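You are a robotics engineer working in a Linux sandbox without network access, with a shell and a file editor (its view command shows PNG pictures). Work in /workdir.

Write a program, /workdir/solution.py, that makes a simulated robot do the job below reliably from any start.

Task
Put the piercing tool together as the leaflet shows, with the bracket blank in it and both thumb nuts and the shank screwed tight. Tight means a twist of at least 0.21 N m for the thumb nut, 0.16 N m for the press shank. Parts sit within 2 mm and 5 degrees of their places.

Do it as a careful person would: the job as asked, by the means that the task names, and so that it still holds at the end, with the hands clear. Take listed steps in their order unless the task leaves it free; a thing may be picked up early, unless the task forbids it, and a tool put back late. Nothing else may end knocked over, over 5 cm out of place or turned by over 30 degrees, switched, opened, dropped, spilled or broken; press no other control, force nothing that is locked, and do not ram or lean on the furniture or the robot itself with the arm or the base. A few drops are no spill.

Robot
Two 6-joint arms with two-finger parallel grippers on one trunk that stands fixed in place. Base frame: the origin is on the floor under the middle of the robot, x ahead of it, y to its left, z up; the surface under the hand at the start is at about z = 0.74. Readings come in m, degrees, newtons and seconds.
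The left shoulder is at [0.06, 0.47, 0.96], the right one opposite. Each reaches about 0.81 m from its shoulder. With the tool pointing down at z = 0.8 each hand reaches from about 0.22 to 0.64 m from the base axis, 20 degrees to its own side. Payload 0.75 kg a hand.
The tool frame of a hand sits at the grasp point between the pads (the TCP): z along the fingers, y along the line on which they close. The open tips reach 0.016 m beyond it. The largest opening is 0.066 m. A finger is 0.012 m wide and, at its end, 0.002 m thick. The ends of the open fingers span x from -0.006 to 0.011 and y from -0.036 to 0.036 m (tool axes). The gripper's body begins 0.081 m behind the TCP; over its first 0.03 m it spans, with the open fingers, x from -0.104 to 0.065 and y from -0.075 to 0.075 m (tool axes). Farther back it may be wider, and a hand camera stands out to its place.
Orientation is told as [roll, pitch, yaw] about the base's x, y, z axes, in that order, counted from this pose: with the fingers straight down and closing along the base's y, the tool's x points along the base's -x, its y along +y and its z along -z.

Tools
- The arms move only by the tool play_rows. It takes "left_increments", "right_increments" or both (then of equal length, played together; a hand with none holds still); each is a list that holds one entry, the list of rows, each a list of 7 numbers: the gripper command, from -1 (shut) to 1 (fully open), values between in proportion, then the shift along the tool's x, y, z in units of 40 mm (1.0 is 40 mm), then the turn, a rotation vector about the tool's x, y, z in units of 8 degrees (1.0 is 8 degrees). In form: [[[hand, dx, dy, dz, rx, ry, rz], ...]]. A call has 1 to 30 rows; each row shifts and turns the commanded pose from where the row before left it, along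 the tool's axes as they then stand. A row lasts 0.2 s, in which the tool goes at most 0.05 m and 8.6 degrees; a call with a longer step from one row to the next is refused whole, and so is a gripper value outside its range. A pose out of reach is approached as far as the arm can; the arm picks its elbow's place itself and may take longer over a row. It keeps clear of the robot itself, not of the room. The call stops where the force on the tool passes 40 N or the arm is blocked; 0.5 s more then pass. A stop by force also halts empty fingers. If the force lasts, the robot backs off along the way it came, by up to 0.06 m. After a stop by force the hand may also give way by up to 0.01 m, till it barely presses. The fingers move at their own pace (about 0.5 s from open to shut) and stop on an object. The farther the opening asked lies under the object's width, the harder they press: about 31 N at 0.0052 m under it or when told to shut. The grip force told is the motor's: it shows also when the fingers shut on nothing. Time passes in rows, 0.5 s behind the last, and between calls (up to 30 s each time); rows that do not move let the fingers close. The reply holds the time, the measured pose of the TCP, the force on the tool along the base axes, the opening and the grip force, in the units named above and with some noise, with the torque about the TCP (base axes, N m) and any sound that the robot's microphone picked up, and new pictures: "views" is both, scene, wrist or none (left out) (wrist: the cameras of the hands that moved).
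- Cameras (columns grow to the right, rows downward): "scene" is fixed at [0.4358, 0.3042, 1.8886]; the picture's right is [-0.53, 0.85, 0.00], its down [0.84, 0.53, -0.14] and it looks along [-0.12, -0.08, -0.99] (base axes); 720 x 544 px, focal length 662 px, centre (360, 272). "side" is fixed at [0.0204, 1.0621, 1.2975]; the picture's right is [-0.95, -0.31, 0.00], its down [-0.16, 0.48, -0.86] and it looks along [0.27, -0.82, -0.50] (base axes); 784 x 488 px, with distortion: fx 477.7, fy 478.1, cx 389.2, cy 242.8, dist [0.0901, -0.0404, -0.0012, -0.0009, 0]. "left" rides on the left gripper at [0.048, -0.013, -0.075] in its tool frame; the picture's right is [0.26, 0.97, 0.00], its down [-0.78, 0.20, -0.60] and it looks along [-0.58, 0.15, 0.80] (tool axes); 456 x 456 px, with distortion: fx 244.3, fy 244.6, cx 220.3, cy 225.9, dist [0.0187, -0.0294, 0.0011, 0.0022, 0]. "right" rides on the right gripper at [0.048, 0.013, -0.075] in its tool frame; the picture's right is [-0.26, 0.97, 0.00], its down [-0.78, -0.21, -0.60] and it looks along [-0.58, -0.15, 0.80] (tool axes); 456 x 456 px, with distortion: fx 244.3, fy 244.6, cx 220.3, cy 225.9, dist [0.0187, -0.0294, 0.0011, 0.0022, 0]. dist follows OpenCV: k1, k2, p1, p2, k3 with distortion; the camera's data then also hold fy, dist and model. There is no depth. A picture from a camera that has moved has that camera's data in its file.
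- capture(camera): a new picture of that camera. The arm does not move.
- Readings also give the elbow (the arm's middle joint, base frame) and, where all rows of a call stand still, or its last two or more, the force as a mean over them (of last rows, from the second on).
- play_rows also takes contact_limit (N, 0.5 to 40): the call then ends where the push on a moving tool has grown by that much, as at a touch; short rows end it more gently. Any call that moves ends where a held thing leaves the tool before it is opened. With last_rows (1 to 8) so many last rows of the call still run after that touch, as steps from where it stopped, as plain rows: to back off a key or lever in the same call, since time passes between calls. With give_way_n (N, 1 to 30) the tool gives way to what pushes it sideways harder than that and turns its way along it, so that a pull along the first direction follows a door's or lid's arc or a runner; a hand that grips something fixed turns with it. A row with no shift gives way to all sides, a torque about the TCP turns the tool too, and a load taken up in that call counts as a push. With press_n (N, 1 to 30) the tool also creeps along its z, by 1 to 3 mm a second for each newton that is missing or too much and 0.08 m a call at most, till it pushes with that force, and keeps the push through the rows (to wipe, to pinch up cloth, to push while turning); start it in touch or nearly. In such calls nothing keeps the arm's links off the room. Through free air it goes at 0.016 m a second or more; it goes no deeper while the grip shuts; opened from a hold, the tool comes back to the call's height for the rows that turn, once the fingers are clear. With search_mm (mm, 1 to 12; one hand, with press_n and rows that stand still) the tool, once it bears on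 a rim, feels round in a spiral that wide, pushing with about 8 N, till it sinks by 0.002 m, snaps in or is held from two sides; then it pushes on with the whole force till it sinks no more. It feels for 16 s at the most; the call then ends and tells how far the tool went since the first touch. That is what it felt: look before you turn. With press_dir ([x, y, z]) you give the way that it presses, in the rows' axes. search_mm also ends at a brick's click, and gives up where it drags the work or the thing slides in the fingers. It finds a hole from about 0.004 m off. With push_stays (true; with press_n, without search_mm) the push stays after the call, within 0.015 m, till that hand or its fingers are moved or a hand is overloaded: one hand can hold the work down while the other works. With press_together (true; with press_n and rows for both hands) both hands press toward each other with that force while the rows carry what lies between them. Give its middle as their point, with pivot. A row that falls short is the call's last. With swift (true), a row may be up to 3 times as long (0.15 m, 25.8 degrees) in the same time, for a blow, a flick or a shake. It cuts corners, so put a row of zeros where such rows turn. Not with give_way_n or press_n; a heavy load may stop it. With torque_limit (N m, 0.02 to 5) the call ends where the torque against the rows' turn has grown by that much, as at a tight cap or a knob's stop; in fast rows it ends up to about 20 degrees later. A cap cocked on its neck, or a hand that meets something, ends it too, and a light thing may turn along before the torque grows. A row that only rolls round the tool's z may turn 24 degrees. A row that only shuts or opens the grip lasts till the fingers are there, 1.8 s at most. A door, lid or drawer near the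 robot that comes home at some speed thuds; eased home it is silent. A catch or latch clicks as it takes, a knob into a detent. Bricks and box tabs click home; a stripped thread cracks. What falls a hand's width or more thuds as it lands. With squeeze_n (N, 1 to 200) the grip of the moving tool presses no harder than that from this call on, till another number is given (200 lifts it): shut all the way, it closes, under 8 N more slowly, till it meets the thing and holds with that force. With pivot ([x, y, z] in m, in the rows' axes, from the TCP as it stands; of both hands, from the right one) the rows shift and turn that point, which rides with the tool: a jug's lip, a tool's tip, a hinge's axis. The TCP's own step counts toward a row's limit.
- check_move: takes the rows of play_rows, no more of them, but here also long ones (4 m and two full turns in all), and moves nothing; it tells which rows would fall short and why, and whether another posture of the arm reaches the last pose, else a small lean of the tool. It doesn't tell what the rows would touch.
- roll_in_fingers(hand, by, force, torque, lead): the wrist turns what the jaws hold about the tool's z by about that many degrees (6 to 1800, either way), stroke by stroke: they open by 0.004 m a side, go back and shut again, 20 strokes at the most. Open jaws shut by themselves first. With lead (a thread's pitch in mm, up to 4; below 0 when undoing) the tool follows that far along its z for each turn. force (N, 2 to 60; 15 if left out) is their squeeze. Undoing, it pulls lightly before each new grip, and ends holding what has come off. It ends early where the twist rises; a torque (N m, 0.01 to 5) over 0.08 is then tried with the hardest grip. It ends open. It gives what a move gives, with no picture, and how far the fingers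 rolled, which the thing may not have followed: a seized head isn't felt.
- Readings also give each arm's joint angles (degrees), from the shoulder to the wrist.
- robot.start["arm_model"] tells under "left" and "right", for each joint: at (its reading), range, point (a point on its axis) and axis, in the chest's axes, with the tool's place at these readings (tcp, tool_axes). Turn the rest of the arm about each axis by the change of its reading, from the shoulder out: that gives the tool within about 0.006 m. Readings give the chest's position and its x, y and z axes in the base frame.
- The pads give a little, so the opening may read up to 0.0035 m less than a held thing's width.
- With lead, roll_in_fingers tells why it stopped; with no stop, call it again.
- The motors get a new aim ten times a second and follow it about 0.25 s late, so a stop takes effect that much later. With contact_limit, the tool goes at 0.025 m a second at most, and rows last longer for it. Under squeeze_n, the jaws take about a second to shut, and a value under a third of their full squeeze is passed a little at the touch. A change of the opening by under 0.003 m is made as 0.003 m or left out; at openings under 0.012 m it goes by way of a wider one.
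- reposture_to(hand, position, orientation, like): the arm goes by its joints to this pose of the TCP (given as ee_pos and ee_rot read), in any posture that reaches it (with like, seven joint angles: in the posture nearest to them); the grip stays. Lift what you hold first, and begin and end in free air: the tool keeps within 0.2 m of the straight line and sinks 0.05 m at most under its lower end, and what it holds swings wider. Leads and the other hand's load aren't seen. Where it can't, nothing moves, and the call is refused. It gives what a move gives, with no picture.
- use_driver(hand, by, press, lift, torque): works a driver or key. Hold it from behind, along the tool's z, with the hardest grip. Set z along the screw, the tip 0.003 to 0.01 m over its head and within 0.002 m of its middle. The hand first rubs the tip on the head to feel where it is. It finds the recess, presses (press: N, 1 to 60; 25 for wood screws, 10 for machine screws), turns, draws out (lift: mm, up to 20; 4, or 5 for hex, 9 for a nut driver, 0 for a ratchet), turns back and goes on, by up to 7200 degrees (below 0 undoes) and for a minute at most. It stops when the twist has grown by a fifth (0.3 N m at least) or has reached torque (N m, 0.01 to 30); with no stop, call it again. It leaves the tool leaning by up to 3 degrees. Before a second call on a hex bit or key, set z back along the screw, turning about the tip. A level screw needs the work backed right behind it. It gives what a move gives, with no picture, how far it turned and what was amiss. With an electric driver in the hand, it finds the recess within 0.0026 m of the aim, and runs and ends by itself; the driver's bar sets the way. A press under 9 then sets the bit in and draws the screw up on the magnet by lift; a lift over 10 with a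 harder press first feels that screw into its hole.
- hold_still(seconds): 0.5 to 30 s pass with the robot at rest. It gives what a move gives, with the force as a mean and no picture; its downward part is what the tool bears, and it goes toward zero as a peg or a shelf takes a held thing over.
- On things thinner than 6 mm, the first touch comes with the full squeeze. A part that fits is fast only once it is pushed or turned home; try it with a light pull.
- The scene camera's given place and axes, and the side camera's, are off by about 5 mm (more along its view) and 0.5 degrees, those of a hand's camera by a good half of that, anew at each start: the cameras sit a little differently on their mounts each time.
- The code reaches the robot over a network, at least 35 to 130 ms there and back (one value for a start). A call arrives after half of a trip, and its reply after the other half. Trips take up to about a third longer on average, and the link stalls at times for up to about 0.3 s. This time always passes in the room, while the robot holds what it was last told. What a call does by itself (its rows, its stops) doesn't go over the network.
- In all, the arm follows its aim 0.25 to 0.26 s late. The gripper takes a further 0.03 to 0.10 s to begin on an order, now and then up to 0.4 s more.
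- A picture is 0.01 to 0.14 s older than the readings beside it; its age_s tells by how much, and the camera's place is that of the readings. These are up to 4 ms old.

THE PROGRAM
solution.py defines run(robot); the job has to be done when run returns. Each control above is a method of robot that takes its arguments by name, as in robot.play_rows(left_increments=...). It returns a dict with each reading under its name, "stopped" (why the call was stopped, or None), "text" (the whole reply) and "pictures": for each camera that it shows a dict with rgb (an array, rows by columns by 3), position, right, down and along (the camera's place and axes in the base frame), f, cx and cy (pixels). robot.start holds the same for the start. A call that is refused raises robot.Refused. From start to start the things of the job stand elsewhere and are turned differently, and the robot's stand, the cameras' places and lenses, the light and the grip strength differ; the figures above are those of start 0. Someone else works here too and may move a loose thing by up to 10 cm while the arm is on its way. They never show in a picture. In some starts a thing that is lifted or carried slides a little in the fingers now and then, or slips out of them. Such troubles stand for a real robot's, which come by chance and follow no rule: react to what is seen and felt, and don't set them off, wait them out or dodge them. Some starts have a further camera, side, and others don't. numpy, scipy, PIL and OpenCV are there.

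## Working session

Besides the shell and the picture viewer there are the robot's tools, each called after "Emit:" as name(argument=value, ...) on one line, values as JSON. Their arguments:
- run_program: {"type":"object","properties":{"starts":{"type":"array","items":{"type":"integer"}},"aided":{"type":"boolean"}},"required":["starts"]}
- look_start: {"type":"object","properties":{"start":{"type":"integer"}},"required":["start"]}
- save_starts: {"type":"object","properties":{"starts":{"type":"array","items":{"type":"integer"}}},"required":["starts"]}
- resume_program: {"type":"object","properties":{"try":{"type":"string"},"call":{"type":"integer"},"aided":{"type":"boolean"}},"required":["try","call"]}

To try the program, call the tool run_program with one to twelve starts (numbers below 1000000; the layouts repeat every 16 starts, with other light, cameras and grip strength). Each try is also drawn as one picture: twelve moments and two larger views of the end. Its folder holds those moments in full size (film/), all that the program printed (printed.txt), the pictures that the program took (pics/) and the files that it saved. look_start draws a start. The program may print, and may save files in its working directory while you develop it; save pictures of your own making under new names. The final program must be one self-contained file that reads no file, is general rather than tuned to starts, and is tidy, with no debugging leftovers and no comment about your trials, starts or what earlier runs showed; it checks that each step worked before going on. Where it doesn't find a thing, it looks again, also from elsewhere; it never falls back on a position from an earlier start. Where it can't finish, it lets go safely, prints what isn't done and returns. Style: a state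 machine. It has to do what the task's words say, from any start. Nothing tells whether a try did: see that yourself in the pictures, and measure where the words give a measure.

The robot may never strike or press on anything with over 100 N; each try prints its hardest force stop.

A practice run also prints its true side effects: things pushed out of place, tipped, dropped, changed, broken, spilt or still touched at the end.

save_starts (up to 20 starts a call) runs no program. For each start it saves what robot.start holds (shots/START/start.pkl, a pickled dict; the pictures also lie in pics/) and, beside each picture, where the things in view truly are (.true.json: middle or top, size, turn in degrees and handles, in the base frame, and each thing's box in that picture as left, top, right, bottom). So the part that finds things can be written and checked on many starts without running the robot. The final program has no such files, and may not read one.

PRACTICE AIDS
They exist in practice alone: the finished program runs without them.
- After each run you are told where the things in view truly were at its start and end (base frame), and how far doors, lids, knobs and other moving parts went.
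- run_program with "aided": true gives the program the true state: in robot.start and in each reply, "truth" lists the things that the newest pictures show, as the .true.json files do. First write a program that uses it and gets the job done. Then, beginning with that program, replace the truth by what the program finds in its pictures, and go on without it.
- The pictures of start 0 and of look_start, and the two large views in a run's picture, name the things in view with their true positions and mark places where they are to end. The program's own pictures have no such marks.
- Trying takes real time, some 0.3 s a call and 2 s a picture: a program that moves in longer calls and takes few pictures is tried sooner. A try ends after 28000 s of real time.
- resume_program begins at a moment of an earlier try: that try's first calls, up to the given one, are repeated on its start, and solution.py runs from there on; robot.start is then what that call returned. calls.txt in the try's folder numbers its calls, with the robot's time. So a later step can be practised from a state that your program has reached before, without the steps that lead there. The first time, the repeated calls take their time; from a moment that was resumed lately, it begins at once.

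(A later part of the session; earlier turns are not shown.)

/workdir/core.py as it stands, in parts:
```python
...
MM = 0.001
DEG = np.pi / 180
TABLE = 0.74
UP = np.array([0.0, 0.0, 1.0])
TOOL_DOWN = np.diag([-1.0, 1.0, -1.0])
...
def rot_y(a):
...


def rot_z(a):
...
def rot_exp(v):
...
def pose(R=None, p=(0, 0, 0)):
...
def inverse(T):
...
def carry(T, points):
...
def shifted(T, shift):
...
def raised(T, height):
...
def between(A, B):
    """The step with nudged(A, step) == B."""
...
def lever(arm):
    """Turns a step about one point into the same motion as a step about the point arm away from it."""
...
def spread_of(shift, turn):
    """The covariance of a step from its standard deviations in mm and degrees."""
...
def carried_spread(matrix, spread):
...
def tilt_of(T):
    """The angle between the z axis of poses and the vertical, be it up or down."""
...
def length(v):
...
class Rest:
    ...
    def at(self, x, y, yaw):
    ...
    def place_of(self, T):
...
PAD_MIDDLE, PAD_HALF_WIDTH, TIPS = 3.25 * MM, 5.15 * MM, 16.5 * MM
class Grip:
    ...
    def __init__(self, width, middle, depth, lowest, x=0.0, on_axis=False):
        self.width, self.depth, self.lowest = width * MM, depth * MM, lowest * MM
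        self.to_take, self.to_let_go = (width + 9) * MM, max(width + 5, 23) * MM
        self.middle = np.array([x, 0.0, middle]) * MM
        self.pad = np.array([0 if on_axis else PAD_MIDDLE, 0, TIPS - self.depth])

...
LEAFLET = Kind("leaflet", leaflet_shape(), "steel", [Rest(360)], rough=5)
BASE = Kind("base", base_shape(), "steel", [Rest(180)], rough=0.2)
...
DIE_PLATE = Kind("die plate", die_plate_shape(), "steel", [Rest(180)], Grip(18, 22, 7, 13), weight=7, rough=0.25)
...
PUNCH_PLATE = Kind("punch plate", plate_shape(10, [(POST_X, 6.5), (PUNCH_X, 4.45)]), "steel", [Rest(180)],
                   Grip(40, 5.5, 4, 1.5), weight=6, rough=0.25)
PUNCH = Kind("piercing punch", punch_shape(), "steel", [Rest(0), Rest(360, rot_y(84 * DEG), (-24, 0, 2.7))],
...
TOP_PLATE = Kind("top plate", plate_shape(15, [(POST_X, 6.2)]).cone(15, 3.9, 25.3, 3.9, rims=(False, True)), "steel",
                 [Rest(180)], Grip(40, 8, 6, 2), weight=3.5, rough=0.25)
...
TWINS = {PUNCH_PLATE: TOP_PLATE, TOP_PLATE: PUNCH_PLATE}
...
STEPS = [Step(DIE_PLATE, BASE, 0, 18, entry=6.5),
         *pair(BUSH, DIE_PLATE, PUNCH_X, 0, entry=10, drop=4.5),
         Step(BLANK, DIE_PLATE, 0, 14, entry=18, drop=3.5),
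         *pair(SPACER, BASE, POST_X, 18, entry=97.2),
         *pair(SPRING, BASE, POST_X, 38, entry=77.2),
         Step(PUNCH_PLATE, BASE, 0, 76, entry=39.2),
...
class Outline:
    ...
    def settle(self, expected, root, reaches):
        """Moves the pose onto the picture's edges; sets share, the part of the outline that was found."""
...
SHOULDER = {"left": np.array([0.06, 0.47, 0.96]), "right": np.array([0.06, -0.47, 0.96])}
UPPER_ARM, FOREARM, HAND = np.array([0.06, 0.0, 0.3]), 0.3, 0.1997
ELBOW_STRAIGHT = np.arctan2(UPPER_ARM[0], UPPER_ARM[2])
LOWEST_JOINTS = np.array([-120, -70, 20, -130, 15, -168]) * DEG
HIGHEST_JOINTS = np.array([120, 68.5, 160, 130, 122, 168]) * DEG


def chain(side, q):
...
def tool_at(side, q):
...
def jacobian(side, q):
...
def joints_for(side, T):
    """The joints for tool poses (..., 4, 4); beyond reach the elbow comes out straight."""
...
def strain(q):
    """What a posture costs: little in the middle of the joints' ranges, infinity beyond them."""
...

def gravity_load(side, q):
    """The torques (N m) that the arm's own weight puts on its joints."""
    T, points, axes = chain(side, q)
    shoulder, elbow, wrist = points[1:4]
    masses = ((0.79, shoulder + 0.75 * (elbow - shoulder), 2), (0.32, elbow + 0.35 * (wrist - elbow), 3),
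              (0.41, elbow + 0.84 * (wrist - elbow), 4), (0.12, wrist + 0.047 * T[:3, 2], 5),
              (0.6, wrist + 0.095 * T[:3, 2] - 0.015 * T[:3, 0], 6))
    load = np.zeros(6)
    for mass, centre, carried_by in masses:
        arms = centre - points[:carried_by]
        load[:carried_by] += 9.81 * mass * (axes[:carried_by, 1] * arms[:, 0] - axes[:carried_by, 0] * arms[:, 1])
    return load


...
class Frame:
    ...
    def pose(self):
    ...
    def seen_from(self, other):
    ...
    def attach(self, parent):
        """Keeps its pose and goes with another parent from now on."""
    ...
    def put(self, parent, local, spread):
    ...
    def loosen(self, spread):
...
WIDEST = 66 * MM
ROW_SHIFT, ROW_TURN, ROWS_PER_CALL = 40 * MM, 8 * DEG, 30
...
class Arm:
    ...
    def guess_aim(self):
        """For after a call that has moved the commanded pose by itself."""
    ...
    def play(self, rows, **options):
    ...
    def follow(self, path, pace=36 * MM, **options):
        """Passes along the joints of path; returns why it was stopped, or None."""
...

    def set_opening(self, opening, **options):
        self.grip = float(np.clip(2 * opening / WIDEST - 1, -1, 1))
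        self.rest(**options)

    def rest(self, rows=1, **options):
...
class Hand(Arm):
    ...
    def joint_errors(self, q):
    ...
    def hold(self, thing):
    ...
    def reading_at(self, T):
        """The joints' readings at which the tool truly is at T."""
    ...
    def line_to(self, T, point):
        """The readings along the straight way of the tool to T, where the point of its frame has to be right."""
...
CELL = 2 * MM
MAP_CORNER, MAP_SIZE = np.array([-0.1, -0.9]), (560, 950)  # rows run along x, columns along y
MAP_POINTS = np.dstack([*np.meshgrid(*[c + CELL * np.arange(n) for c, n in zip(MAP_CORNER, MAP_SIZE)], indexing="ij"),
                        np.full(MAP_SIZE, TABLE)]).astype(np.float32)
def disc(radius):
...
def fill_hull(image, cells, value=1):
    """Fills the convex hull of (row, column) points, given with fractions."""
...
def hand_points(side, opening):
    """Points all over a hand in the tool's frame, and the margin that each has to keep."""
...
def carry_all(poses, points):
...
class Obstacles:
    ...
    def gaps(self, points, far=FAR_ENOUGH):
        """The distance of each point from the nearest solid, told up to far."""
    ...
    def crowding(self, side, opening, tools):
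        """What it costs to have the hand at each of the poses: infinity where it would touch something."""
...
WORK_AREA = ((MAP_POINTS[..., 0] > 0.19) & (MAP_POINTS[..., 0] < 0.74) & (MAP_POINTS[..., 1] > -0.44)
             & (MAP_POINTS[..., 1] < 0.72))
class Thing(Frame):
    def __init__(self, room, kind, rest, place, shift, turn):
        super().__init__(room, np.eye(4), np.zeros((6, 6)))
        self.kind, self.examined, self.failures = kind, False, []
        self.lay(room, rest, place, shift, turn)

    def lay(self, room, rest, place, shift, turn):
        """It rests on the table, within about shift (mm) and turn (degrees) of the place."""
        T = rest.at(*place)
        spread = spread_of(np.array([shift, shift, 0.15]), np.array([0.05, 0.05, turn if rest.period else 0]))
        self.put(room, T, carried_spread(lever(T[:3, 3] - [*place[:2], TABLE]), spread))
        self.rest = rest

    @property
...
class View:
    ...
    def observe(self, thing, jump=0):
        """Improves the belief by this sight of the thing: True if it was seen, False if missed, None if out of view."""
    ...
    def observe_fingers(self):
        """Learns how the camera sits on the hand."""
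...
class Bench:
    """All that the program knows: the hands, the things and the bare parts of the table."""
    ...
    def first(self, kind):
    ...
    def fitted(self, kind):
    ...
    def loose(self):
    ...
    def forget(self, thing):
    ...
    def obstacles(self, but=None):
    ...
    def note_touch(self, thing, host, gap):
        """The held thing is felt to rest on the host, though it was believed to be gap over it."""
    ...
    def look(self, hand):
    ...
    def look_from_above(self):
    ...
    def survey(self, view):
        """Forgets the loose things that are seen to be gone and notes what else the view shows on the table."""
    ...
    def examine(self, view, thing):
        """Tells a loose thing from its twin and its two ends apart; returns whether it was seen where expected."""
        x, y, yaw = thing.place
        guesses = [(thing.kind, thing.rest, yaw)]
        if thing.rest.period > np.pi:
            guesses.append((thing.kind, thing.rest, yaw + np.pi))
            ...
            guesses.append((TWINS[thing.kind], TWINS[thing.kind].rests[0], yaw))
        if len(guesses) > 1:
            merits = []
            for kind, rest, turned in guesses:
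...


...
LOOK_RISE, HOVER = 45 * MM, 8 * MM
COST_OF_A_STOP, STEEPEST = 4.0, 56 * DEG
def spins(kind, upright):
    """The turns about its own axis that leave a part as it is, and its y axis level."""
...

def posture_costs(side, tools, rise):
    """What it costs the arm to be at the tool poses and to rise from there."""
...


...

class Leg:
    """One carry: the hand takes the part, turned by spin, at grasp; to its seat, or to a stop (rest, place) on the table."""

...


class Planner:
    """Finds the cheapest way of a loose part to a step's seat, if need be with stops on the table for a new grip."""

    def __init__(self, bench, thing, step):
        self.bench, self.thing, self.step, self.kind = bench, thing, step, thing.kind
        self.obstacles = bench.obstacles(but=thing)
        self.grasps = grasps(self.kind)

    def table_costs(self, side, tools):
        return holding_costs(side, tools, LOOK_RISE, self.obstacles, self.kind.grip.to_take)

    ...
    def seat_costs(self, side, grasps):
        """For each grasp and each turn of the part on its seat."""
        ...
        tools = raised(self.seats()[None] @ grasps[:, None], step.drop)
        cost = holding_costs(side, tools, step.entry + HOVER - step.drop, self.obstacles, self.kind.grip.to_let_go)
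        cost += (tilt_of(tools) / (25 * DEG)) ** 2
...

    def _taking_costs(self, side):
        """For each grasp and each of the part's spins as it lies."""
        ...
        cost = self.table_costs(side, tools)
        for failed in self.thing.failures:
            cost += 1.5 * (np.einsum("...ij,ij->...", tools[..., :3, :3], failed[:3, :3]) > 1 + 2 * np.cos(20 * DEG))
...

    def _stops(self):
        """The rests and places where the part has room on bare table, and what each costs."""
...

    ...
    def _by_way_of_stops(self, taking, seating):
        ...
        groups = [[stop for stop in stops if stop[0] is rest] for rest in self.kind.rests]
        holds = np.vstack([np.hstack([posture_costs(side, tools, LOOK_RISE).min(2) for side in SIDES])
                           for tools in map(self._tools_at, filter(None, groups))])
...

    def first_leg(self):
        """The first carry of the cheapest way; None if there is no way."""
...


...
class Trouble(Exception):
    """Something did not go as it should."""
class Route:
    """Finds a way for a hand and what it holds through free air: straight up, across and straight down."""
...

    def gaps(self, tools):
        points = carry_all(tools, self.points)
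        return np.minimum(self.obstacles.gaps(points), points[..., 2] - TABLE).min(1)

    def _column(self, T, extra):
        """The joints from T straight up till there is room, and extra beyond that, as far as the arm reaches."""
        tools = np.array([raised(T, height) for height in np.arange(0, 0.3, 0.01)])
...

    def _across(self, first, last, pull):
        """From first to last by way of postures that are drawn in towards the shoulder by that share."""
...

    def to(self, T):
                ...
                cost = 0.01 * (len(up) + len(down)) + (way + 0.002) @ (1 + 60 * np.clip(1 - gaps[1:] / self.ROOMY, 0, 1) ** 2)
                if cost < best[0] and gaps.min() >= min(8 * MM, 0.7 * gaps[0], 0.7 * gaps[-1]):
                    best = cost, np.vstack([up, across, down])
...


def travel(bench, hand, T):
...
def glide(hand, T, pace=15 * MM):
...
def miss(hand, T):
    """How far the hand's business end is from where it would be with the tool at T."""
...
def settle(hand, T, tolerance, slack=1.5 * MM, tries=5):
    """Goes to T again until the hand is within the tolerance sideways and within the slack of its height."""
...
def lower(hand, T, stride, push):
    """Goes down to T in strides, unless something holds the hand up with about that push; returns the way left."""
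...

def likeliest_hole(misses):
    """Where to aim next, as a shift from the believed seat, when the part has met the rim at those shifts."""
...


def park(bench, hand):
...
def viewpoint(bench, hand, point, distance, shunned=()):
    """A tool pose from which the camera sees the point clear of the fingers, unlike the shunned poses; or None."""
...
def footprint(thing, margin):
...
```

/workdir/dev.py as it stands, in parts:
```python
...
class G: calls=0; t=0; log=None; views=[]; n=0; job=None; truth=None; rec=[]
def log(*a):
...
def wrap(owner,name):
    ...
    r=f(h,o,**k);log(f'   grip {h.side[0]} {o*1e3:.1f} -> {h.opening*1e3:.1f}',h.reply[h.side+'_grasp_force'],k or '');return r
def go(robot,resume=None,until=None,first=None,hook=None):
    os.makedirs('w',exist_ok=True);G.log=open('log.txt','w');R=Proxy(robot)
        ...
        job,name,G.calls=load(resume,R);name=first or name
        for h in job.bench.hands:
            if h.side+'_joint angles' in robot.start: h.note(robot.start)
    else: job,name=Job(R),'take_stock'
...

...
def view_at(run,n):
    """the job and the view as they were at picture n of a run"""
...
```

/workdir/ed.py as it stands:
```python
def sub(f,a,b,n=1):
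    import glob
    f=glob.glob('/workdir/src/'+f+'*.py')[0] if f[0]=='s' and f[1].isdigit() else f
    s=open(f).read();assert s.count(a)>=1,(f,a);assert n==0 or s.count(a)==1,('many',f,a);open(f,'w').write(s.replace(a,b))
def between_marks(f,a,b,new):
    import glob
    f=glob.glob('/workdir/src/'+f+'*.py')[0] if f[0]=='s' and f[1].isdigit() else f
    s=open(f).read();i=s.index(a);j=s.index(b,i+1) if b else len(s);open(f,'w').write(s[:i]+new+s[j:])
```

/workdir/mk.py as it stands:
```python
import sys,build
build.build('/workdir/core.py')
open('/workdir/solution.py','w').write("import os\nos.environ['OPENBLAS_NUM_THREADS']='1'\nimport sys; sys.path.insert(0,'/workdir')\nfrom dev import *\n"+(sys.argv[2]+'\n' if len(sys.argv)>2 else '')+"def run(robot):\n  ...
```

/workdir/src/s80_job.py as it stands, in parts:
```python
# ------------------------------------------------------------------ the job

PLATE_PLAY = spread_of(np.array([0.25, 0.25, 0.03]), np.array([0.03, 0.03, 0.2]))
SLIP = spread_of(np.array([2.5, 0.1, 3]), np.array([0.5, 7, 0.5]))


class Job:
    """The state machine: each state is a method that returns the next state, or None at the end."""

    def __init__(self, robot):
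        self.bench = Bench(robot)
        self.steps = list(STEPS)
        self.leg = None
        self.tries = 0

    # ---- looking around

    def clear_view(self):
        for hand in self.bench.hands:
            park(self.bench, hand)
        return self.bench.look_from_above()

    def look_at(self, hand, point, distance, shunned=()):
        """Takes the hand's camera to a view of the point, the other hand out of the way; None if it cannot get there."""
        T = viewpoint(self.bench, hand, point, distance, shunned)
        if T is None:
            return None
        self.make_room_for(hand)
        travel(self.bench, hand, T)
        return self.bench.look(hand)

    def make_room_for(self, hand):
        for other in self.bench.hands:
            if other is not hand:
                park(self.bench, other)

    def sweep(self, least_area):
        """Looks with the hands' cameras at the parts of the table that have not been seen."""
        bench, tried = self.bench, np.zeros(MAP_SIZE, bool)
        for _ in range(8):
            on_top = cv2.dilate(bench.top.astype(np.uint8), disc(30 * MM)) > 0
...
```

```bash
cd /workdir && cat > /tmp/x.py <<'E'
def hook(job):
    b,h=job.bench,job.leg.hand;k=h.held.kind
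    a=25*DEG;d=np.array([np.cos(a),np.sin(a),0])
    for r in np.arange(.50,.69,.02):
        lean=np.interp(r,[.5,.68],[10,40])*DEG
        T=pose(rot_z(a)@rot_y(-lean)@TOOL_DOWN,SHOULDER['left']+r*d-.11*UP)
        if r==.5: travel(b,h,T)
        else: h.follow(h.line_to(T,h.business_end),10*MM)
        q=h.joints;L=gravity_load('left',q)-k.weight*jacobian('left',q)[2];e0=-miss(h,T)[2]*1e3;f0=h.force
        bias=h.bias;T=h.pose;r1=h.follow(h.line_to(raised(T,-.015),h.business_end),6*MM);h.bias=bias;q1=h.joints;r2=h.follow(h.line_to(T,h.business_end),6*MM);h.bias=bias
        h.rest(4);q=h.joints;W=np.r_[h.force,h.reply['left_ft_torque']];tau=jacobian('left',q).T@W
        print(f'r {r:.2f} load {L[1]:.1f} {L[2]:.1f} out {e0:.1f} up {-miss(h,T)[2]*1e3:.1f} dq',(q-q1)[1:3]/DEG,'aim-q',(h.aim-q)[1:3]/DEG,'F',h.force,'tau',(gravity_load('left',q)+tau)[1:3],r1,r2)
        if r2 or abs(miss(h,T)[2])>.012: break
E
python mk.py "resume='/workdir/runs/011_start0/w/c44_bring.pk',hook=hook,until=lambda j,n:True" "$(cat /tmp/x.py)"
```

```text
(no output)
```

Emit:
resume_program(try="011_start0", call=44)

```text
start 0: the program ran to its end; ended at 177 s after 32 calls; force stops 0; side effects: ds die is still touched; picture: runs/016_start0/film.png
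truly, at the start (base frame, m): die plate middle [0.278, 0.358, 0.759], turned -97.0 degrees; bracket blank middle [0.284, 0.63, 0.75], turned 57.0 degrees; punch plate middle [0.507, 0.517, 0.745], turned 135.0 degrees; top plate middle [0.487, -0.025, 0.753], turned 98.0 degrees; die bush middle [0.469, 0.119, 0.747], turned 13.0 degrees; brass spacer middle [0.205, 0.263, 0.75], turned -64.0 degrees; die spring middle [0.226, 0.194, 0.759], turned -12.0 degrees; piercing punch middle [0.392, -0.214, 0.745], turned -134.0 degrees; die bush middle [0.378, 0.321, 0.747], turned 148.0 degrees; brass spacer middle [0.458, 0.281, 0.75], turned 44.0 degrees; die spring middle [0.215, 0.401, 0.759], turned -71.0 degrees; piercing punch middle [0.327, -0.165, 0.745], turned 175.0 degrees; thumb nut middle [0.301, -0.044, 0.747], turned 138.0 degrees; thumb nut middle [0.294, -0.249, 0.747], turned -115.0 degrees; press shank middle [0.284, 0.074, 0.753], turned 13.0 degrees; leaflet middle [0.613, 0.202, 0.883], turned -89.0 degrees
truly, at the end (base frame, m): die plate middle [0.64, 0.737, 0.817], turned 25.0 degrees; bracket blank middle [0.284, 0.63, 0.75], turned 57.0 degrees; punch plate middle [0.507, 0.517, 0.745], turned 135.0 degrees; top plate middle [0.487, -0.025, 0.753], turned 98.0 degrees; die bush middle [0.469, 0.119, 0.747], turned 13.0 degrees; brass spacer middle [0.205, 0.263, 0.75], turned -64.0 degrees; die spring middle [0.226, 0.194, 0.759], turned -12.0 degrees; piercing punch middle [0.392, -0.214, 0.745], turned -134.0 degrees; die bush middle [0.378, 0.321, 0.747], turned 148.0 degrees; brass spacer middle [0.458, 0.281, 0.75], turned 44.0 degrees; die spring middle [0.215, 0.401, 0.759], turned -71.0 degrees; piercing punch middle [0.327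, -0.165, 0.745], turned 175.0 degrees; thumb nut middle [0.301, -0.044, 0.747], turned 138.0 degrees; thumb nut middle [0.294, -0.249, 0.747], turned -115.0 degrees; press shank middle [0.284, 0.074, 0.753], turned 13.0 degrees
r 0.50 load 10.7 5.3 out -0.4 up 1.2 dq [-1.2 -1.7] aim-q [-3.1 -1.1] F [ 1.   1.1 -9.2] tau [11.7  5.5] None None
r 0.52 load 11.1 5.5 out -1.1 up 2.6 dq [-1.5 -1.3] aim-q [-2.9 -1.4] F [-0.9  0.2 -8.5] tau [11.9  6.2] None None
r 0.54 load 11.4 5.6 out 0.8 up 1.7 dq [-1.5 -1.2] aim-q [-3.1 -1.5] F [ 2.1 -0.3 -9.3] tau [12.5  5.9] None None
r 0.56 load 11.8 5.8 out -0.5 up 1.9 dq [-1.7 -0.9] aim-q [-2.9 -2.1] F [  0.2  -0.3 -10.4] tau [13.6  6.9] None None
r 0.58 load 12.1 5.9 out -0.8 up 2.8 dq [-1.3 -1.7] aim-q [-3.3 -1.5] F [ 0.2  0.9 -8.3] tau [12.8  6.2] None None
r 0.60 load 12.4 6.1 out -0.9 up 3.3 dq [-1.7 -1. ] aim-q [-3.1 -2. ] F [ 0.4  1.  -9.4] tau [13.8  6.7] None None
r 0.62 load 12.8 6.2 out 0.7 up 1.8 dq [-1.3 -1.1] aim-q [-3.6 -1.6] F [ 0.6  0.3 -9.7] tau [14.4  7.1] None None
r 0.64 load 13.1 6.2 out -10.3 up -12.5 dq [-0.1 -0. ] aim-q [-5.  -1.7] F [  7.1   4.2 -12. ] tau [15.2  5.6] None None
end bring die plate calls 76 t 177 cpu 1
```

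```bash
cd /workdir && cat > t_map.py <<'E'
from dev import *
def draw_map(b):
    a=np.zeros(MAP_SIZE+(3,),np.uint8);a[b.top]=(90,120,150);a[b.unseen]=a[b.unseen]//2+np.array([110,0,0],np.uint8);a[b.strange]=(0,0,255)
    for t in b.things: a[footprint(t,0)]=(0,255,0) if t.kind is not LEAFLET else (0,110,0)
    return np.ascontiguousarray(a[::-1,::-1])[90:430,70:720]
if __name__=='__main__':
    job,v=view_at(sys.argv[1],int(sys.argv[2]));a=draw_map(job.bench);p=v.picture.rgb[:,:,::-1].astype(np.uint8)
    o=np.zeros((max(len(a),len(p)),a.shape[1]+p.shape[1],3),np.uint8);o[:len(a),:a.shape[1]]=a;o[:len(p),a.shape[1]:]=p;cv2.imwrite('v/a.png',o)
E
python t_map.py 014_start15 494; sed -n 1,45p runs/011_start15/log.txt | grep "survey" | cut -c1-420
```

```text
[5 13s]    survey5 4.1s + leaflet(612,40,-90) base(436,100,-91) top plate(500,-297,56) punch plate(530,512,60) die plate(445,279,165) block(435,-123,90) blank(314,527,-51) shank/(344,-353,27) nut(262,-248) nut(696,-221) die spring(575,325) spacer(342,313) spacer(342,192) die spring(248,105) punch/(373,-232,75) punch/(250,-32,-158) die bush(352,106) die bush(364,420) - 
[25 88s]    survey25 2.4s + top plate(502,-295,56) punch plate(533,513,60) die plate(449,280,165) block(437,-122,90) blank(316,529,-51) shank/(346,-352,24) nut(264,-244) die spring(579,326) spacer(344,194) spacer(344,315) die spring(250,107) punch/(375,-228,75) punch/(252,-30,-158) die bush(354,108) die bush(366,422) - 
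[26 88s]    survey26 0.2s +  - 
[29 98s]    survey29 0.6s + die plate(461,345,172) - 
[31 104s]    survey31 0.2s +  - 
```

View /workdir/v/a.png

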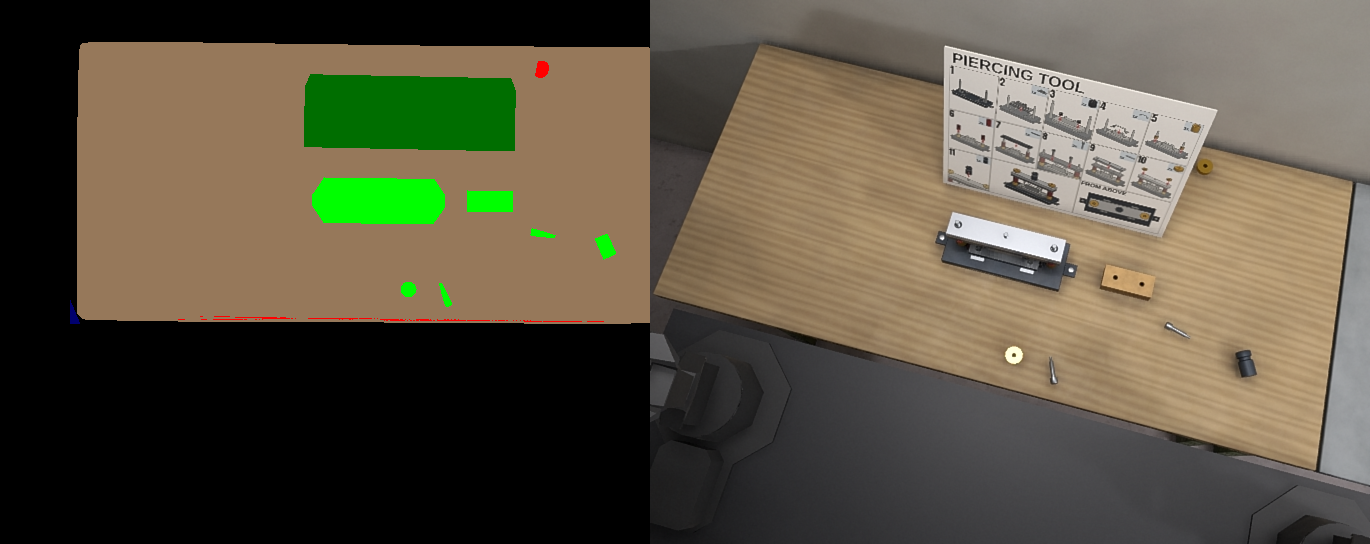

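```bash
cd /workdir && python - <<'E'
from ed import *
sub('s40','''def gravity_load(side, q):''','''def shoulder_load(q, payload):
    """The torque (N m) on the shoulder in postures (..., 6) with a payload (N) in the hand."""
    _, shoulder, elbow, roll, pitch, _ = np.moveaxis(q, -1, 0)
    to_elbow = length(UPPER_ARM) * np.sin(shoulder + ELBOW_STRAIGHT)
    to_wrist = to_elbow + FOREARM * np.sin(shoulder + elbow)
    to_tool = to_wrist + HAND * (np.sin(shoulder + elbow) * np.cos(pitch) + np.cos(shoulder + elbow) * np.cos(roll) * np.sin(pitch))
    return 8.5 * (to_elbow + to_wrist) + (3.07 + payload) * to_tool


def gravity_load(side, q):''')
sub('s40','''HIGHEST_JOINTS = np.array([120, 68.5, 160, 130, 122, 168]) * DEG
''','''HIGHEST_JOINTS = np.array([120, 68.5, 160, 130, 122, 168]) * DEG
LIFTING_LIMIT = 12.5  # N m on the shoulder
''')
sub('s27','self.pad = np.array([0 if on_axis else PAD_MIDDLE,','self.pad = np.array([1.2 * MM if on_axis else PAD_MIDDLE,')
sub('s27','weight=6,','weight=6.2,')
sub('s45','''    def set_opening(self, opening, **options):''','''    def relax(self):
        """Aims at where the arm is, so that no joint presses on."""
        self.follow([self.joints])

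    def roll(self, angle):
        """Turns the last joint alone; returns why it was stopped, or None."""
        count = int(abs(angle) / (21 * DEG)) + 1
        stopped = self.play([[self.grip, 0.0, 0.0, 0.0, 0.0, 0.0, angle / count / ROW_TURN]] * count)
        self.aim = self.aim + [0, 0, 0, 0, 0, angle]
        if stopped:
            self.guess_aim()
        return stopped

    @property
    def twist(self):
        """The torque (N m) with which the wrist turns clockwise, as seen along the fingers."""
        return -self.reply[self.side + "_ft_torque"] @ tool_at(self.side, self.joints)[:3, 2]

    def grips(self, width):
        return -4.5 * MM < self.opening - width < 2.5 * MM

    def set_opening(self, opening, **options):''')
sub('s45','''-self.reply[self.side + "_ft_torque"] @ tool_at(self.side, self.joints)[:3, 2]''','''-tool_at(self.side, self.joints)[:3, 2] @ self.reply[self.side + "_ft_torque"]''')
# planner
between_marks('s65','def posture_costs','class Leg','''def posture_costs(side, tools, rise, payload=0.0):
    """What it costs the arm to be at the tool poses and to rise from there."""
    q = joints_for(side, tools)
    cost = strain(q) + strain(joints_for(side, raised(tools, rise)))
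    cost += 3 * np.clip(shoulder_load(q, payload) - LIFTING_LIMIT + 0.7, 0, None) ** 2
    slant = np.arccos(np.clip(-tools[..., 2, 2], -1, 1))
    return np.where(slant > STEEPEST + 0.5 * DEG, np.inf, cost + (slant / (32 * DEG)) ** 2)


def holding_costs(side, tools, rise, payload, obstacles, opening):
    cost = posture_costs(side, tools, rise, payload)
    possible = np.isfinite(cost)
    if possible.any():
        cost[possible] += obstacles.crowding(side, opening, tools[possible])
    return cost


def aiming_costs(side, tools):
    """An arm that is stretched out is unsteady, and a camera that looks flat misjudges how far away things are."""
    bend = joints_for(side, tools)[..., 2] - ELBOW_STRAIGHT
    steepness = np.maximum(-tools[..., 2, :3] @ [-0.5, 0, 0.87], 0.3)
    return 0.25 / np.sin(np.clip(bend, 5 * DEG, 90 * DEG)) ** 2 + 0.5 * (1 / steepness ** 2 - 1)


''')
sub('s65','''    def __init__(self, bench, thing, step):
        self.bench, self.thing, self.step, self.kind = bench, thing, step, thing.kind
''','''    def __init__(self, bench, thing, step, failures=()):
        self.bench, self.thing, self.step, self.kind, self.failures = bench, thing, step, thing.kind, failures
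''')
sub('s65','holding_costs(side, tools, LOOK_RISE, self.obstacles,','holding_costs(side, tools, LOOK_RISE, self.kind.weight, self.obstacles,')
between_marks('s65','        cost = holding_costs(side, tools, step.entry','    def _taking_costs','''        rise = step.entry + HOVER - step.drop
        cost = holding_costs(side, tools, rise, self.kind.weight, self.obstacles, self.kind.grip.to_let_go)
        cost += aiming_costs(side, raised(tools, step.entry - step.drop))
        if step.torque:
            return cost + (tilt_of(tools) / (9 * DEG)) ** 2 + (joints_for(side, tools)[..., 5] + np.pi) / (2 * np.pi)
        return cost + (tilt_of(tools) / (32 * DEG)) ** 2

''')
between_marks('s65','        for failed in self.thing.failures','    def _stops','''        for failed in self.failures:
            alike = np.einsum("...ij,ij->...", tools[..., :3, :3], failed[:3, :3]) > 1 + 2 * np.cos(20 * DEG)
            cost += 1.5 * (alike & (np.linalg.norm(tools[..., :3, 3] - failed[:3, 3], axis=-1) < 40 * MM))
        return cost

''')
sub('s65','posture_costs(side, tools, LOOK_RISE).min(2)','posture_costs(side, tools, LOOK_RISE, self.kind.weight).min(2)')
sub('s65','''    def first_leg(self):''','''    def way_out(self, hand):
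        """A stop for the part in the hand that is cheap to reach; None if there is none."""
        stops, costs = self._stops()
        for k, (rest, place) in enumerate(stops):
            tools = rest.at(*place) @ spins(self.kind, rest is self.kind.rests[0]) @ inverse(self.thing.local)
            costs[k] += posture_costs(hand.side, tools, LOOK_RISE, self.kind.weight).min()
        for k in np.argsort(costs)[:200]:
            if np.isfinite(self.stop_poses(hand, stops[k])[1].min()):
                return stops[k]
        return None

    def stop_poses(self, hand, stop):
        """The poses in which the hand may set down the part at a stop, and their costs."""
        rest, place = stop
        poses = rest.at(*place) @ spins(self.kind, rest is self.kind.rests[0])
        return poses, self.table_costs(hand.side, raised(poses @ inverse(self.thing.local), 2 * MM))

    def first_leg(self):''')
sub('s60','self.kind, self.examined, self.failures = kind, False, []','self.kind, self.examined = kind, False')
sub('s60','''        if len(guesses) > 1:
            merits''','''        if len(guesses) > 1 and not thing.examined:
            merits''')
sub('s60','''        self.rest = rest
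''','''        self.rest, self.examined = rest, False
''')
sub('s60','self.kind, self.examined = kind, False','self.kind = kind')
# moves
between_marks('s70','    def gaps(self, tools):','    def _column','''    def gaps(self, tools):
        """How far the hand stays from the known things, and from the height of things that may have been moved."""
        points = carry_all(tools, self.points)
        return np.minimum(self.obstacles.gaps(points), points[..., 2] - TABLE - 20 * MM).min(1)

''')
sub('s70','gaps.min() >= min(8 * MM, 0.7 * gaps[0], 0.7 * gaps[-1]):','gaps.min() >= min(11 * MM, gaps[0], gaps[-1]) - 3 * MM:')
sub('s70','''def likeliest_hole''','''def drag_nearer(bench, hand, limit):
    """Draws the held part along the table, by the freest way, to where its load on the shoulder is within the limit."""
    route, inward, rivals = Route(bench, hand), (SHOULDER[hand.side] - hand.pose[:3, 3]) * [1, 1, 0], []
    for turn in np.arange(-60, 61, 15) * DEG:
        way = rot_z(turn) @ inward / length(inward)
        tools = np.array([shifted(hand.pose, distance * way) for distance in np.arange(0, 0.15, 0.005)])
        count = np.append(shoulder_load(joints_for(hand.side, tools[:-1]), hand.payload) < limit, True).argmax() + 1
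        gap = route.obstacles.gaps(carry_all(tools[count // 3:count], route.points)).min()
        rivals.append((min(gap, 12 * MM) - count * 0.2 * MM, tools[count - 1]))
    hand.payload = 0.5 * hand.held.kind.weight
    glide(hand, max(rivals, key=lambda rival: rival[0])[1], 6 * MM)
    hand.hold(hand.held)


def room_to_roll(bench, hand, T, thing):
    """How far the open hand at T may roll back and forth round the thing without touching anything."""
    angles = np.arange(-36, 37) * 10 * DEG
    tools = T @ np.array([pose(rot_z(angle)) for angle in angles])
    free = np.abs(hand.reading_at(T)[5] + angles) < HIGHEST_JOINTS[5] - 5 * DEG
    free &= np.abs(tools[:, 2, 1]) < np.sin(13 * DEG)
    points = hand_points(hand.side, thing.kind.grip.to_take)[0]
    free[free] = bench.obstacles(but=thing).gaps(carry_all(tools[free], points[points[:, 2] < 0])).min(1) > 6 * MM
    return -10 * DEG * np.append(free[35::-1], False).argmin(), 10 * DEG * np.append(free[37:], False).argmin()


def likeliest_hole''')
open('src/s80_job.py','w').write('''# ------------------------------------------------------------------ the job

PLATE_PLAY = spread_of(np.array([0.25, 0.25, 0.03]), np.array([0.03, 0.03, 0.2]))
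SLIP = spread_of(np.array([2.5, 0.1, 3]), np.array([0.5, 7, 0.5]))
TWIST_MARGIN = 0.12  # N m for the wrist's friction and the reading's noise
MOST_TRIES, MOST_MISSES, MOST_STROKES = 14, 12, 60


class Job:
    """The state machine: each state is a method that returns the next state, or None at the end."""

    def __init__(self, robot):
        self.bench = Bench(robot)
        self.steps = list(STEPS)
        self.ready = self.giving_up = False
        self.leg = self.spin = self.shift = None
        self.begin_step()

    def begin_step(self):
        self.tries = self.searches = self.strokes = self.pulls = 0
        self.failures, self.misses = [], []
        self.placed = None

    def advance(self, state):
        try:
            return state()
        except (Trouble, self.bench.robot.Refused) as trouble:
            print("Trouble:", trouble)
            self.tries += 1
            return self.recover if self.tries < MOST_TRIES + 4 else self.report

    # ---- looking around

    def clear_view(self):
        for hand in self.bench.hands:
            park(self.bench, hand)
        return self.bench.look_from_above()

    def look_at(self, hand, point, distance, shunned=()):
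        """Takes the hand's camera to a view of the point, the other hand out of the way; None if it cannot get there."""
        T = viewpoint(self.bench, hand, point, distance, shunned)
        if T is None:
            return None
        for other in self.bench.hands:
            if other is not hand:
                park(self.bench, other)
        travel(self.bench, hand, T)
        return self.bench.look(hand)

    def sweep(self, least_area, distance, sought=None):
        """Looks with the hands' cameras at the parts of the table that count as unseen, till the sought kind turns up."""
        bench, tried = self.bench, np.zeros(MAP_SIZE, bool)
        for _ in range(14):
            unseen = bench.unseen & ~tried & (cv2.dilate(bench.top.astype(np.uint8), disc(30 * MM)) > 0)
            for kind, margin in ((BASE, 10 * MM), (LEAFLET, 15 * MM)):
                if bench.first(kind):
                    unseen &= ~footprint(bench.first(kind), margin if sought else 45 * MM)
            unseen = cv2.morphologyEx(unseen.astype(np.uint8), cv2.MORPH_OPEN, disc(10 * MM))
            area = unseen * cv2.GaussianBlur(unseen.astype(np.float32), (0, 0), 30) * (2 * np.pi * (30 * CELL) ** 2)
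            if area.max() < least_area or any(thing.kind is sought for thing in bench.things if thing.parent is bench.room):
                break
            point = MAP_POINTS[np.unravel_index(area.argmax(), MAP_SIZE)].astype(float)
            tried |= np.linalg.norm(MAP_POINTS - point, axis=2) < 60 * MM
            view = self.look_at(bench.hands[0 if point[1] > 0 else 1], point, distance)
            if view:
                if bench.first(BASE):
                    view.observe(bench.first(BASE))
                bench.survey(view)

    def take_stock(self):
        """Finds the base and the leaflet, learns the errors of arms and cameras on them, then finds the parts."""
        bench = self.bench
        view = self.clear_view()
        bench.survey(view)
        if bench.first(BASE) and not view.observe(bench.first(BASE)) and self.tries == 0:
            bench.forget(bench.first(BASE))
        for kind in (LEAFLET, BASE):
            if not bench.first(kind):
                bench.unseen = WORK_AREA.copy()
                self.sweep(0.002, 0.4, kind)
        base, sights = bench.first(BASE), 0
        if base is None:
            raise Trouble("the base is not in sight")
        for hand in reversed(bench.hands):
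            poses = []
            for distance in (0.3, 0.26, 0.22):
                view = self.look_at(hand, base.middle, distance, poses)
                if view:
                    poses.append(hand.pose)
                    view.observe_fingers()
                    sights += bool(view.observe(base))
                    if bench.first(LEAFLET):
                        view.observe(bench.first(LEAFLET))
        if sights < 2:
            bench.forget(base)
            raise Trouble("the base is not where it seemed to be")
        view = self.clear_view()
        view.observe(base)
        for thing in bench.loose():
            bench.forget(thing)
        bench.survey(view)
        self.sweep(0.002, 0.3)
        self.ready = True
        return self.choose

    def search(self):
        """Looks for a missing part: first at what was odd or hidden, then at the things that it may be taken for, then everywhere."""
        bench, kind = self.bench, self.steps[0].kind
        self.searches += 1
        if self.searches > 4:
            return self.give_up
        doubtful = [thing for thing in bench.loose() if not thing.examined]
        for thing in doubtful:
            if TWINS.get(thing.kind) is kind and sum(other.kind is thing.kind for other in doubtful) > 1:
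                thing.kind, thing.rest = kind, kind.rests[0]
                return self.choose
        odd = cv2.morphologyEx(bench.strange.astype(np.uint8), cv2.MORPH_OPEN, disc(2 * MM))
        bench.unseen |= WORK_AREA & (cv2.dilate(odd, disc(25 * MM)) > 0) if self.searches < 3 else WORK_AREA
        if self.searches > 1:
            for thing in doubtful:
                if thing.kind.colour == kind.colour and thing.kind.shape.radius < 2.5 * kind.shape.radius:
                    bench.unseen |= footprint(thing, 25 * MM)
                    bench.forget(thing)
        self.sweep(0.0002, (0.22, 0.2, 0.3, 0.24)[self.searches - 1], kind)
        return self.choose

    # ---- getting a part

    def choose(self):
        if not self.steps:
            return self.finish
        bench, step = self.bench, self.steps[0]
        self.tries += 1
        if self.tries > MOST_TRIES:
            return self.give_up
        bench.survey(self.clear_view())
        legs = [Planner(bench, thing, step, self.failures).first_leg() for thing in bench.loose() if thing.kind is step.kind]
        self.leg = min(filter(None, legs), key=lambda leg: leg.cost, default=None)
        return self.pick if self.leg else self.search

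    def pick(self):
        bench, leg = self.bench, self.leg
        hand, thing, grip = leg.hand, leg.thing, leg.thing.kind.grip

        def tool():
            return thing.pose @ leg.spin @ leg.grasp

        expected, kind = tool(), thing.kind
        hand.set_opening(WIDEST)
        travel(bench, hand, raised(expected, LOOK_RISE))
        view = bench.look(hand)
        view.observe(bench.first(BASE))
        if not bench.examine(view, thing):
            self.failures.append(expected)
            bench.forget(thing)
            bench.survey(view)
            return self.choose
        for other in bench.loose():
            if other is not thing and length(other.middle - thing.middle) < other.kind.shape.radius + 90 * MM:
                view.observe(other)
        if (thing.kind is not kind or length(between(expected, tool())[3:]) > 30 * DEG
                or np.isinf(Planner(bench, thing, self.steps[0]).table_costs(hand.side, tool()[None])[0])):
            return self.choose
        hand.set_opening(grip.to_take)
        glide(hand, raised(tool(), 20 * MM))
        settle(hand, raised(tool(), 20 * MM), 2 * MM)
        left = lower(hand, tool(), 10 * MM, 5)
        if left < 3 * MM and bench.look(hand).observe(thing):
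            settle(hand, raised(tool(), -0.5 * MM), 1.2 * MM, 1.2 * MM)
            hand.set_opening(0)
            if hand.grips(grip.width):
                self.take_into_hand()
                return self.lift
        self.failures.append(tool())
        hand.set_opening(grip.to_take)
        glide(hand, raised(hand.pose, LOOK_RISE))
        thing.lay(bench.room, thing.rest, thing.place, 4, 5)
        return self.choose

    def take_into_hand(self):
        """The fingers have shut: they have centred the part and laid it square to themselves."""
        hand, thing = self.leg.hand, self.leg.thing
        grip = thing.kind.grip
        local = thing.seen_from(hand)[0] @ self.leg.spin
        middle, across = carry(local, grip.middle), local[:3, 1] * np.sign(local[1, 1])
        R = rot_exp(np.cross(across, [0, 1, 0])) @ local[:3, :3]
        local = pose(R, middle * [1, 0, 1] - R @ grip.middle)
        thing.put(hand, local, carried_spread(lever(local[:3, 3] - grip.pad), spread_of(np.array([0.6, 0.3, 0.6]), np.array([1, 2, 1]))))
        hand.hold(thing)

    def watch_held(self, view):
        """Sees how the part now sits in the fingers."""
        thing = view.hand.held
        pivot = lever(thing.local[:3, 3] - thing.kind.grip.pad)
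        thing.loosen(carried_spread(pivot, spread_of(0.05, 0.15)))
        return any(view.observe(thing, carried_spread(pivot, scale * SLIP)) for scale in (1, 6))

    def lift(self):
        hand = self.leg.hand
        for limit in (LIFTING_LIMIT, LIFTING_LIMIT - 0.6, LIFTING_LIMIT - 1.2):
            if shoulder_load(hand.joints, hand.payload) > limit:
                drag_nearer(self.bench, hand, limit - 0.2)
            start = hand.pose
            glide(hand, raised(start, 16 * MM), 5 * MM)
            if hand.pose[2, 3] - start[2, 3] > 7 * MM:
                break
            hand.bias = np.zeros(6)
            glide(hand, start)
        else:
            raise Trouble("the " + hand.held.kind.name + " does not come off the table")
        if not self.watch_held(self.bench.look(hand)):
            raise Trouble("the " + hand.held.kind.name + " is not seen in the fingers")
        return self.set_down if self.leg.stop else self.bring

    def let_go(self, hand, grip, rise):
        hand.set_opening(grip.to_let_go)
        hand.hold(None)
        hand.rest()
        glide(hand, raised(hand.pose, rise), 8 * MM)

    def set_down(self):
        bench, hand, thing = self.bench, self.leg.hand, self.leg.thing
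        rest = self.leg.stop[0]
        poses, costs = Planner(bench, thing, self.steps[0]).stop_poses(hand, self.leg.stop)
        goal = poses[costs.argmin()]
        travel(bench, hand, raised(goal, 15 * MM) @ inverse(thing.local))
        view = bench.look(hand)
        view.observe(bench.first(BASE))
        self.watch_held(view)
        glide(hand, raised(goal, 6 * MM) @ inverse(thing.local))
        lower(hand, raised(goal, -8 * MM) @ inverse(thing.local), 4 * MM, thing.kind.weight + 3)
        thing.lay(bench.room, rest, rest.place_of(thing.pose), 1.5, 2)
        self.let_go(hand, thing.kind.grip, 35 * MM)
        return self.give_up if self.giving_up else self.choose

    # ---- fitting it

    @property
    def seat(self):
        return self.bench.fitted(self.steps[0].host).pose @ self.steps[0].seat

    def tool_over_seat(self, height):
        return raised(self.seat @ self.spin, height) @ inverse(self.leg.thing.local)

    def watch_tool(self, view):
        """Sees where the base and the plates on it are from here; the plates have some play."""
        base = self.bench.first(BASE)
        view.observe(base)
        for thing in self.bench.things:
            if thing.parent is base and thing is not self.placed and thing.kind in (DIE_PLATE, PUNCH_PLATE, TOP_PLATE):
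                thing.loosen(PLATE_PLAY)
                view.observe(thing)

    def bring(self):
        bench, hand, thing, step = self.bench, self.leg.hand, self.leg.thing, self.steps[0]
        costs = Planner(bench, thing, step).seat_costs(hand.side, inverse(thing.local)[None])[0]
        self.spin, self.misses = spins(thing.kind, True)[costs.argmin()], []
        travel(bench, hand, self.tool_over_seat(step.entry + HOVER))
        return self.line_up

    def line_up(self):
        hand, step = self.leg.hand, self.steps[0]
        if len(self.misses) >= MOST_MISSES:
            raise Trouble("the " + step.name + " does not go in")
        self.shift, sights = likeliest_hole(self.misses), 0
        for _ in range(3):
            view = self.bench.look(hand)
            self.watch_tool(view)
            sights += self.watch_held(view)
            goal = shifted(self.tool_over_seat(step.entry + 3 * MM), self.shift)
            near = length(miss(hand, goal)[:2]) < 2.5 * MM and length(miss(hand, goal)) < 5 * MM
            settle(hand, goal, 0.5 * MM, 2 * MM)
            if near and sights:
                break
        if not sights:
            raise Trouble("the " + step.kind.name + " is not seen in the fingers")
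        return self.insert

    def insert(self):
        hand, thing, step = self.leg.hand, self.leg.thing, self.steps[0]
        weight, depth = thing.kind.weight, min(5 * MM, step.entry - step.drop)
        left = lower(hand, shifted(self.tool_over_seat(step.entry - depth), self.shift), 3 * MM, weight + 4)
        if left < 2 * MM and step.torque:
            lower(hand, self.tool_over_seat(0), 3 * MM, weight + 3)
            return self.start_thread
        if left < 2 * MM:
            left = lower(hand, self.tool_over_seat(step.drop + 2 * MM), 10 * MM, weight + 8)
            if left < 2 * MM:
                left = lower(hand, self.tool_over_seat(step.drop - 5 * MM * (not step.drop)), 3.5 * MM, weight + 3)
                if left < (2 if step.drop else 7) * MM:
                    return self.release
        landed = -miss(hand, self.tool_over_seat(step.entry))
        if abs(landed[2]) < 3 * MM:
            self.bench.note_touch(thing, self.bench.fitted(step.host), landed[2] + 0.5 * MM)
        self.misses.append(landed)
        glide(hand, raised(hand.pose, max(0, -landed[2]) + 4 * MM), 6 * MM)
        return self.line_up

    def leave_on_seat(self, height):
        base, self.placed = self.bench.first(BASE), self.leg.thing
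        spread = spread_of(np.array([0.6, 0.6, 0.3 + height / MM]), np.array([0.2, 0.2, 0.5]))
        self.placed.put(base, inverse(base.pose) @ raised(self.seat, height), spread)
        self.leg.hand.hold(None)

    def release(self):
        self.leave_on_seat(0)
        self.let_go(self.leg.hand, self.placed.kind.grip, self.steps[0].entry + HOVER)
        return self.check

    # ---- screwing it down

    def tool_on_screw(self):
        """The pose from which the wrist rolls to and fro."""
        return raised(self.seat @ self.spin, 2 * MM) @ self.leg.grasp

    def rolled_by(self, hand):
        return hand.joints[5] - hand.reading_at(self.tool_on_screw())[5]

    def start_thread(self):
        self.leave_on_seat(4 * MM)
        self.pulls = 0
        return self.turn

    def turn(self):
        """One stroke of the wrist, in bits that get short as the twist rises."""
        hand, needed = self.leg.hand, self.steps[0].torque + TWIST_MARGIN
        needed += 0.2 * np.sin(tilt_of(hand.pose))
        end = room_to_roll(self.bench, hand, self.tool_on_screw(), self.placed)[1]
        start, twist = self.rolled_by(hand), 0.0
        while twist < needed and end - self.rolled_by(hand) > 3 * DEG and hand.grips(self.placed.kind.grip.width):
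            if hand.roll(min(end - self.rolled_by(hand), (10 if twist > 0.16 or self.pulls else 35) * DEG)):
                break
            if hand.twist > 0.15:
                hand.rest(3)
            twist = hand.twist
        if twist >= needed:
            self.pulls = self.pulls + 1 if self.rolled_by(hand) - start < 50 * DEG else 1
        self.strokes += 1
        hand.set_opening(self.placed.kind.grip.to_take)
        if self.pulls >= 2 or self.strokes % MOST_STROKES == 0:
            glide(hand, raised(hand.pose, 30 * MM), 8 * MM)
            return self.check
        return self.regrip

    def regrip(self):
        hand, grip = self.leg.hand, self.placed.kind.grip
        start = room_to_roll(self.bench, hand, self.tool_on_screw(), self.placed)[0]
        if self.pulls:
            start = max(start, self.rolled_by(hand) - 70 * DEG)
        hand.relax()
        if hand.roll(start - self.rolled_by(hand)):
            raise Trouble("the wrist does not turn back")
        self.watch_tool(self.bench.look(hand))
        settle(hand, self.tool_on_screw() @ pose(rot_z(start)), 1.8 * MM, 2.2 * MM, 8)
        hand.relax()
        hand.set_opening(0)
        if not hand.grips(grip.width):
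            raise Trouble("the fingers miss the " + self.placed.kind.name)
        return self.turn

    def return_to_screw(self):
        hand = self.leg.hand
        hand.set_opening(self.placed.kind.grip.to_take)
        travel(self.bench, hand, raised(self.tool_on_screw(), 30 * MM))
        self.watch_tool(self.bench.look(hand))
        settle(hand, raised(self.tool_on_screw(), 30 * MM), 1.5 * MM, 3 * MM)
        lower(hand, self.tool_on_screw(), 10 * MM, 5)
        self.pulls = 0
        return self.regrip

    # ---- checking, recovering and ending

    def check(self):
        """Measures how the part sits; looks again from other sides before it calls that wrong."""
        bench, hand, thing, step = self.bench, self.leg.hand, self.placed, self.steps[0]
        poses, seen = [], False
        for spread in (spread_of(np.array([1.5, 1.5, 3]), 3), spread_of(np.array([2, 2, 5]), 5), spread_of(np.array([4, 4, 9]), 8)):
            view = self.look_at(hand, thing.middle, 0.13 + 0.6 * thing.kind.shape.radius, poses)
            if view:
                poses.append(hand.pose)
                self.watch_tool(view)
                if view.observe(thing, spread):
                    seen, off = True, between(self.seat, thing.pose)
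                    if length(off[:2]) < 2 * MM and off[2] < 1.8 * MM and tilt_of(thing.pose) < 4 * DEG:
                        if step.torque and self.pulls < 2:
                            break
                        self.steps.pop(0)
                        self.begin_step()
                        return self.choose
        self.tries += 1
        if seen and step.torque and length(off[:2]) < 2.5 * MM and self.tries <= MOST_TRIES:
            return self.return_to_screw
        if seen:
            thing.attach(bench.room)
            thing.rest, thing.examined = thing.kind.rests[0], True
        else:
            bench.forget(thing)
        self.placed = None
        return self.choose

    def recover(self):
        """Gets the hands into free air, and a part that is still held back onto the table."""
        bench = self.bench
        for hand in bench.hands:
            hand.rest()
            thing = hand.held
            if thing and hand.opening < thing.kind.grip.width - 5 * MM:
                if self.leg.stop is None and length((thing.pose - self.seat)[:2, 3]) < 8 * MM:
                    self.leave_on_seat(0)
                else:
                    bench.forget(thing)
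                    hand.hold(None)
            if not hand.held and hand.grip < 0 and self.leg:
                hand.set_opening(self.leg.thing.kind.grip.to_let_go)
            Route(bench, hand).rise()
            if hand.held:
                self.leg.stop = Planner(bench, thing, self.steps[0]).way_out(hand)
                return self.set_down if self.leg.stop else self.bring
        if self.giving_up or self.tries > MOST_TRIES:
            return self.give_up
        return self.check if self.placed else self.choose if self.ready else self.take_stock

    def give_up(self):
        self.giving_up = True
        return self.recover if any(hand.held for hand in self.bench.hands) else self.finish

    def finish(self):
        for hand in self.bench.hands:
            park(self.bench, hand)
        return self.report

    def report(self):
        if self.steps:
            print("Not done:", ", ".join(step.name for step in self.steps))
        else:
            print("The piercing tool is together, with the nuts and the shank tight.")


def footprint(thing, margin):
    mask = np.zeros(MAP_SIZE, np.uint8)
    fill_hull(mask, (carry(thing.pose, thing.kind.shape.corners)[:, :2] - MAP_CORNER) / CELL)
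    return cv2.dilate(mask, disc(margin)) > 0


def run(robot):
    job = Job(robot)
    state = job.take_stock
    while state:
        state = job.advance(state)
''')
sub('s70','''    def _across(self''','''    def rise(self):
        """Takes the hand straight up till there is room."""
        column = self._column(self.hand.pose, 0)[1:]
        if len(column):
            self.hand.follow([q - self.hand.joint_errors(q) for q in column], 10 * MM)

    def _across(self''')
sub('dev.py','''def go(robot''','''@wrap(Arm,'roll')
def _(f,h,a):
    r=f(h,a);log(f'   roll {a/DEG:.0f} -> {h.joints[5]/DEG:.0f} tw {h.twist:.2f} o {h.opening*1e3:.1f}',r or '');return r
@wrap(Job,'begin_step')
def _(f,j):
    t=getattr(j,'placed',None)
    if t and j.steps is not None:
        s=STEPS[len(STEPS)-len(j.steps)-1];S=j.bench.fitted(s.host).pose@s.seat
        log(f'DONE {s.name} tries {j.tries} misses {len(j.misses)} strokes {j.strokes}',between(S,t.pose)[:3]*1e3,f'tilt {tilt_of(t.pose)/DEG:.1f}')
    f(j)
@wrap(Bench,'note_touch')
def _(f,b,t,h,g):
    log(f'   touch {t.kind.name} {g*1e3:.1f}');f(b,t,h,g)
def _print(*a):
    log('PRINT',*a);print(f'[{G.calls}]',' '.join(map(str,a))[:110])
core.print=_print
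def go(robot''')
sub('dev.py','''        for h in job.bench.hands:
            if h.side+'_joint''','''        for k,v in dict(ready=True,giving_up=False,searches=0,strokes=0,pulls=0,failures=[],misses=[],placed=None).items(): job.__dict__.setdefault(k,v)
        for h in job.bench.hands:
            if h.side+'_joint''')
E
python mk.py "resume='/workdir/runs/011_start15/w/c398_choose.pk'" && python -c "
from dev import *
q=np.radians([-48,58,33,10,80,30]);print(shoulder_load(q,7),(gravity_load('left',q)-7*jacobian('left',q)[2])[1])"
```

```text
13.632956484758836 13.690241776201272
```

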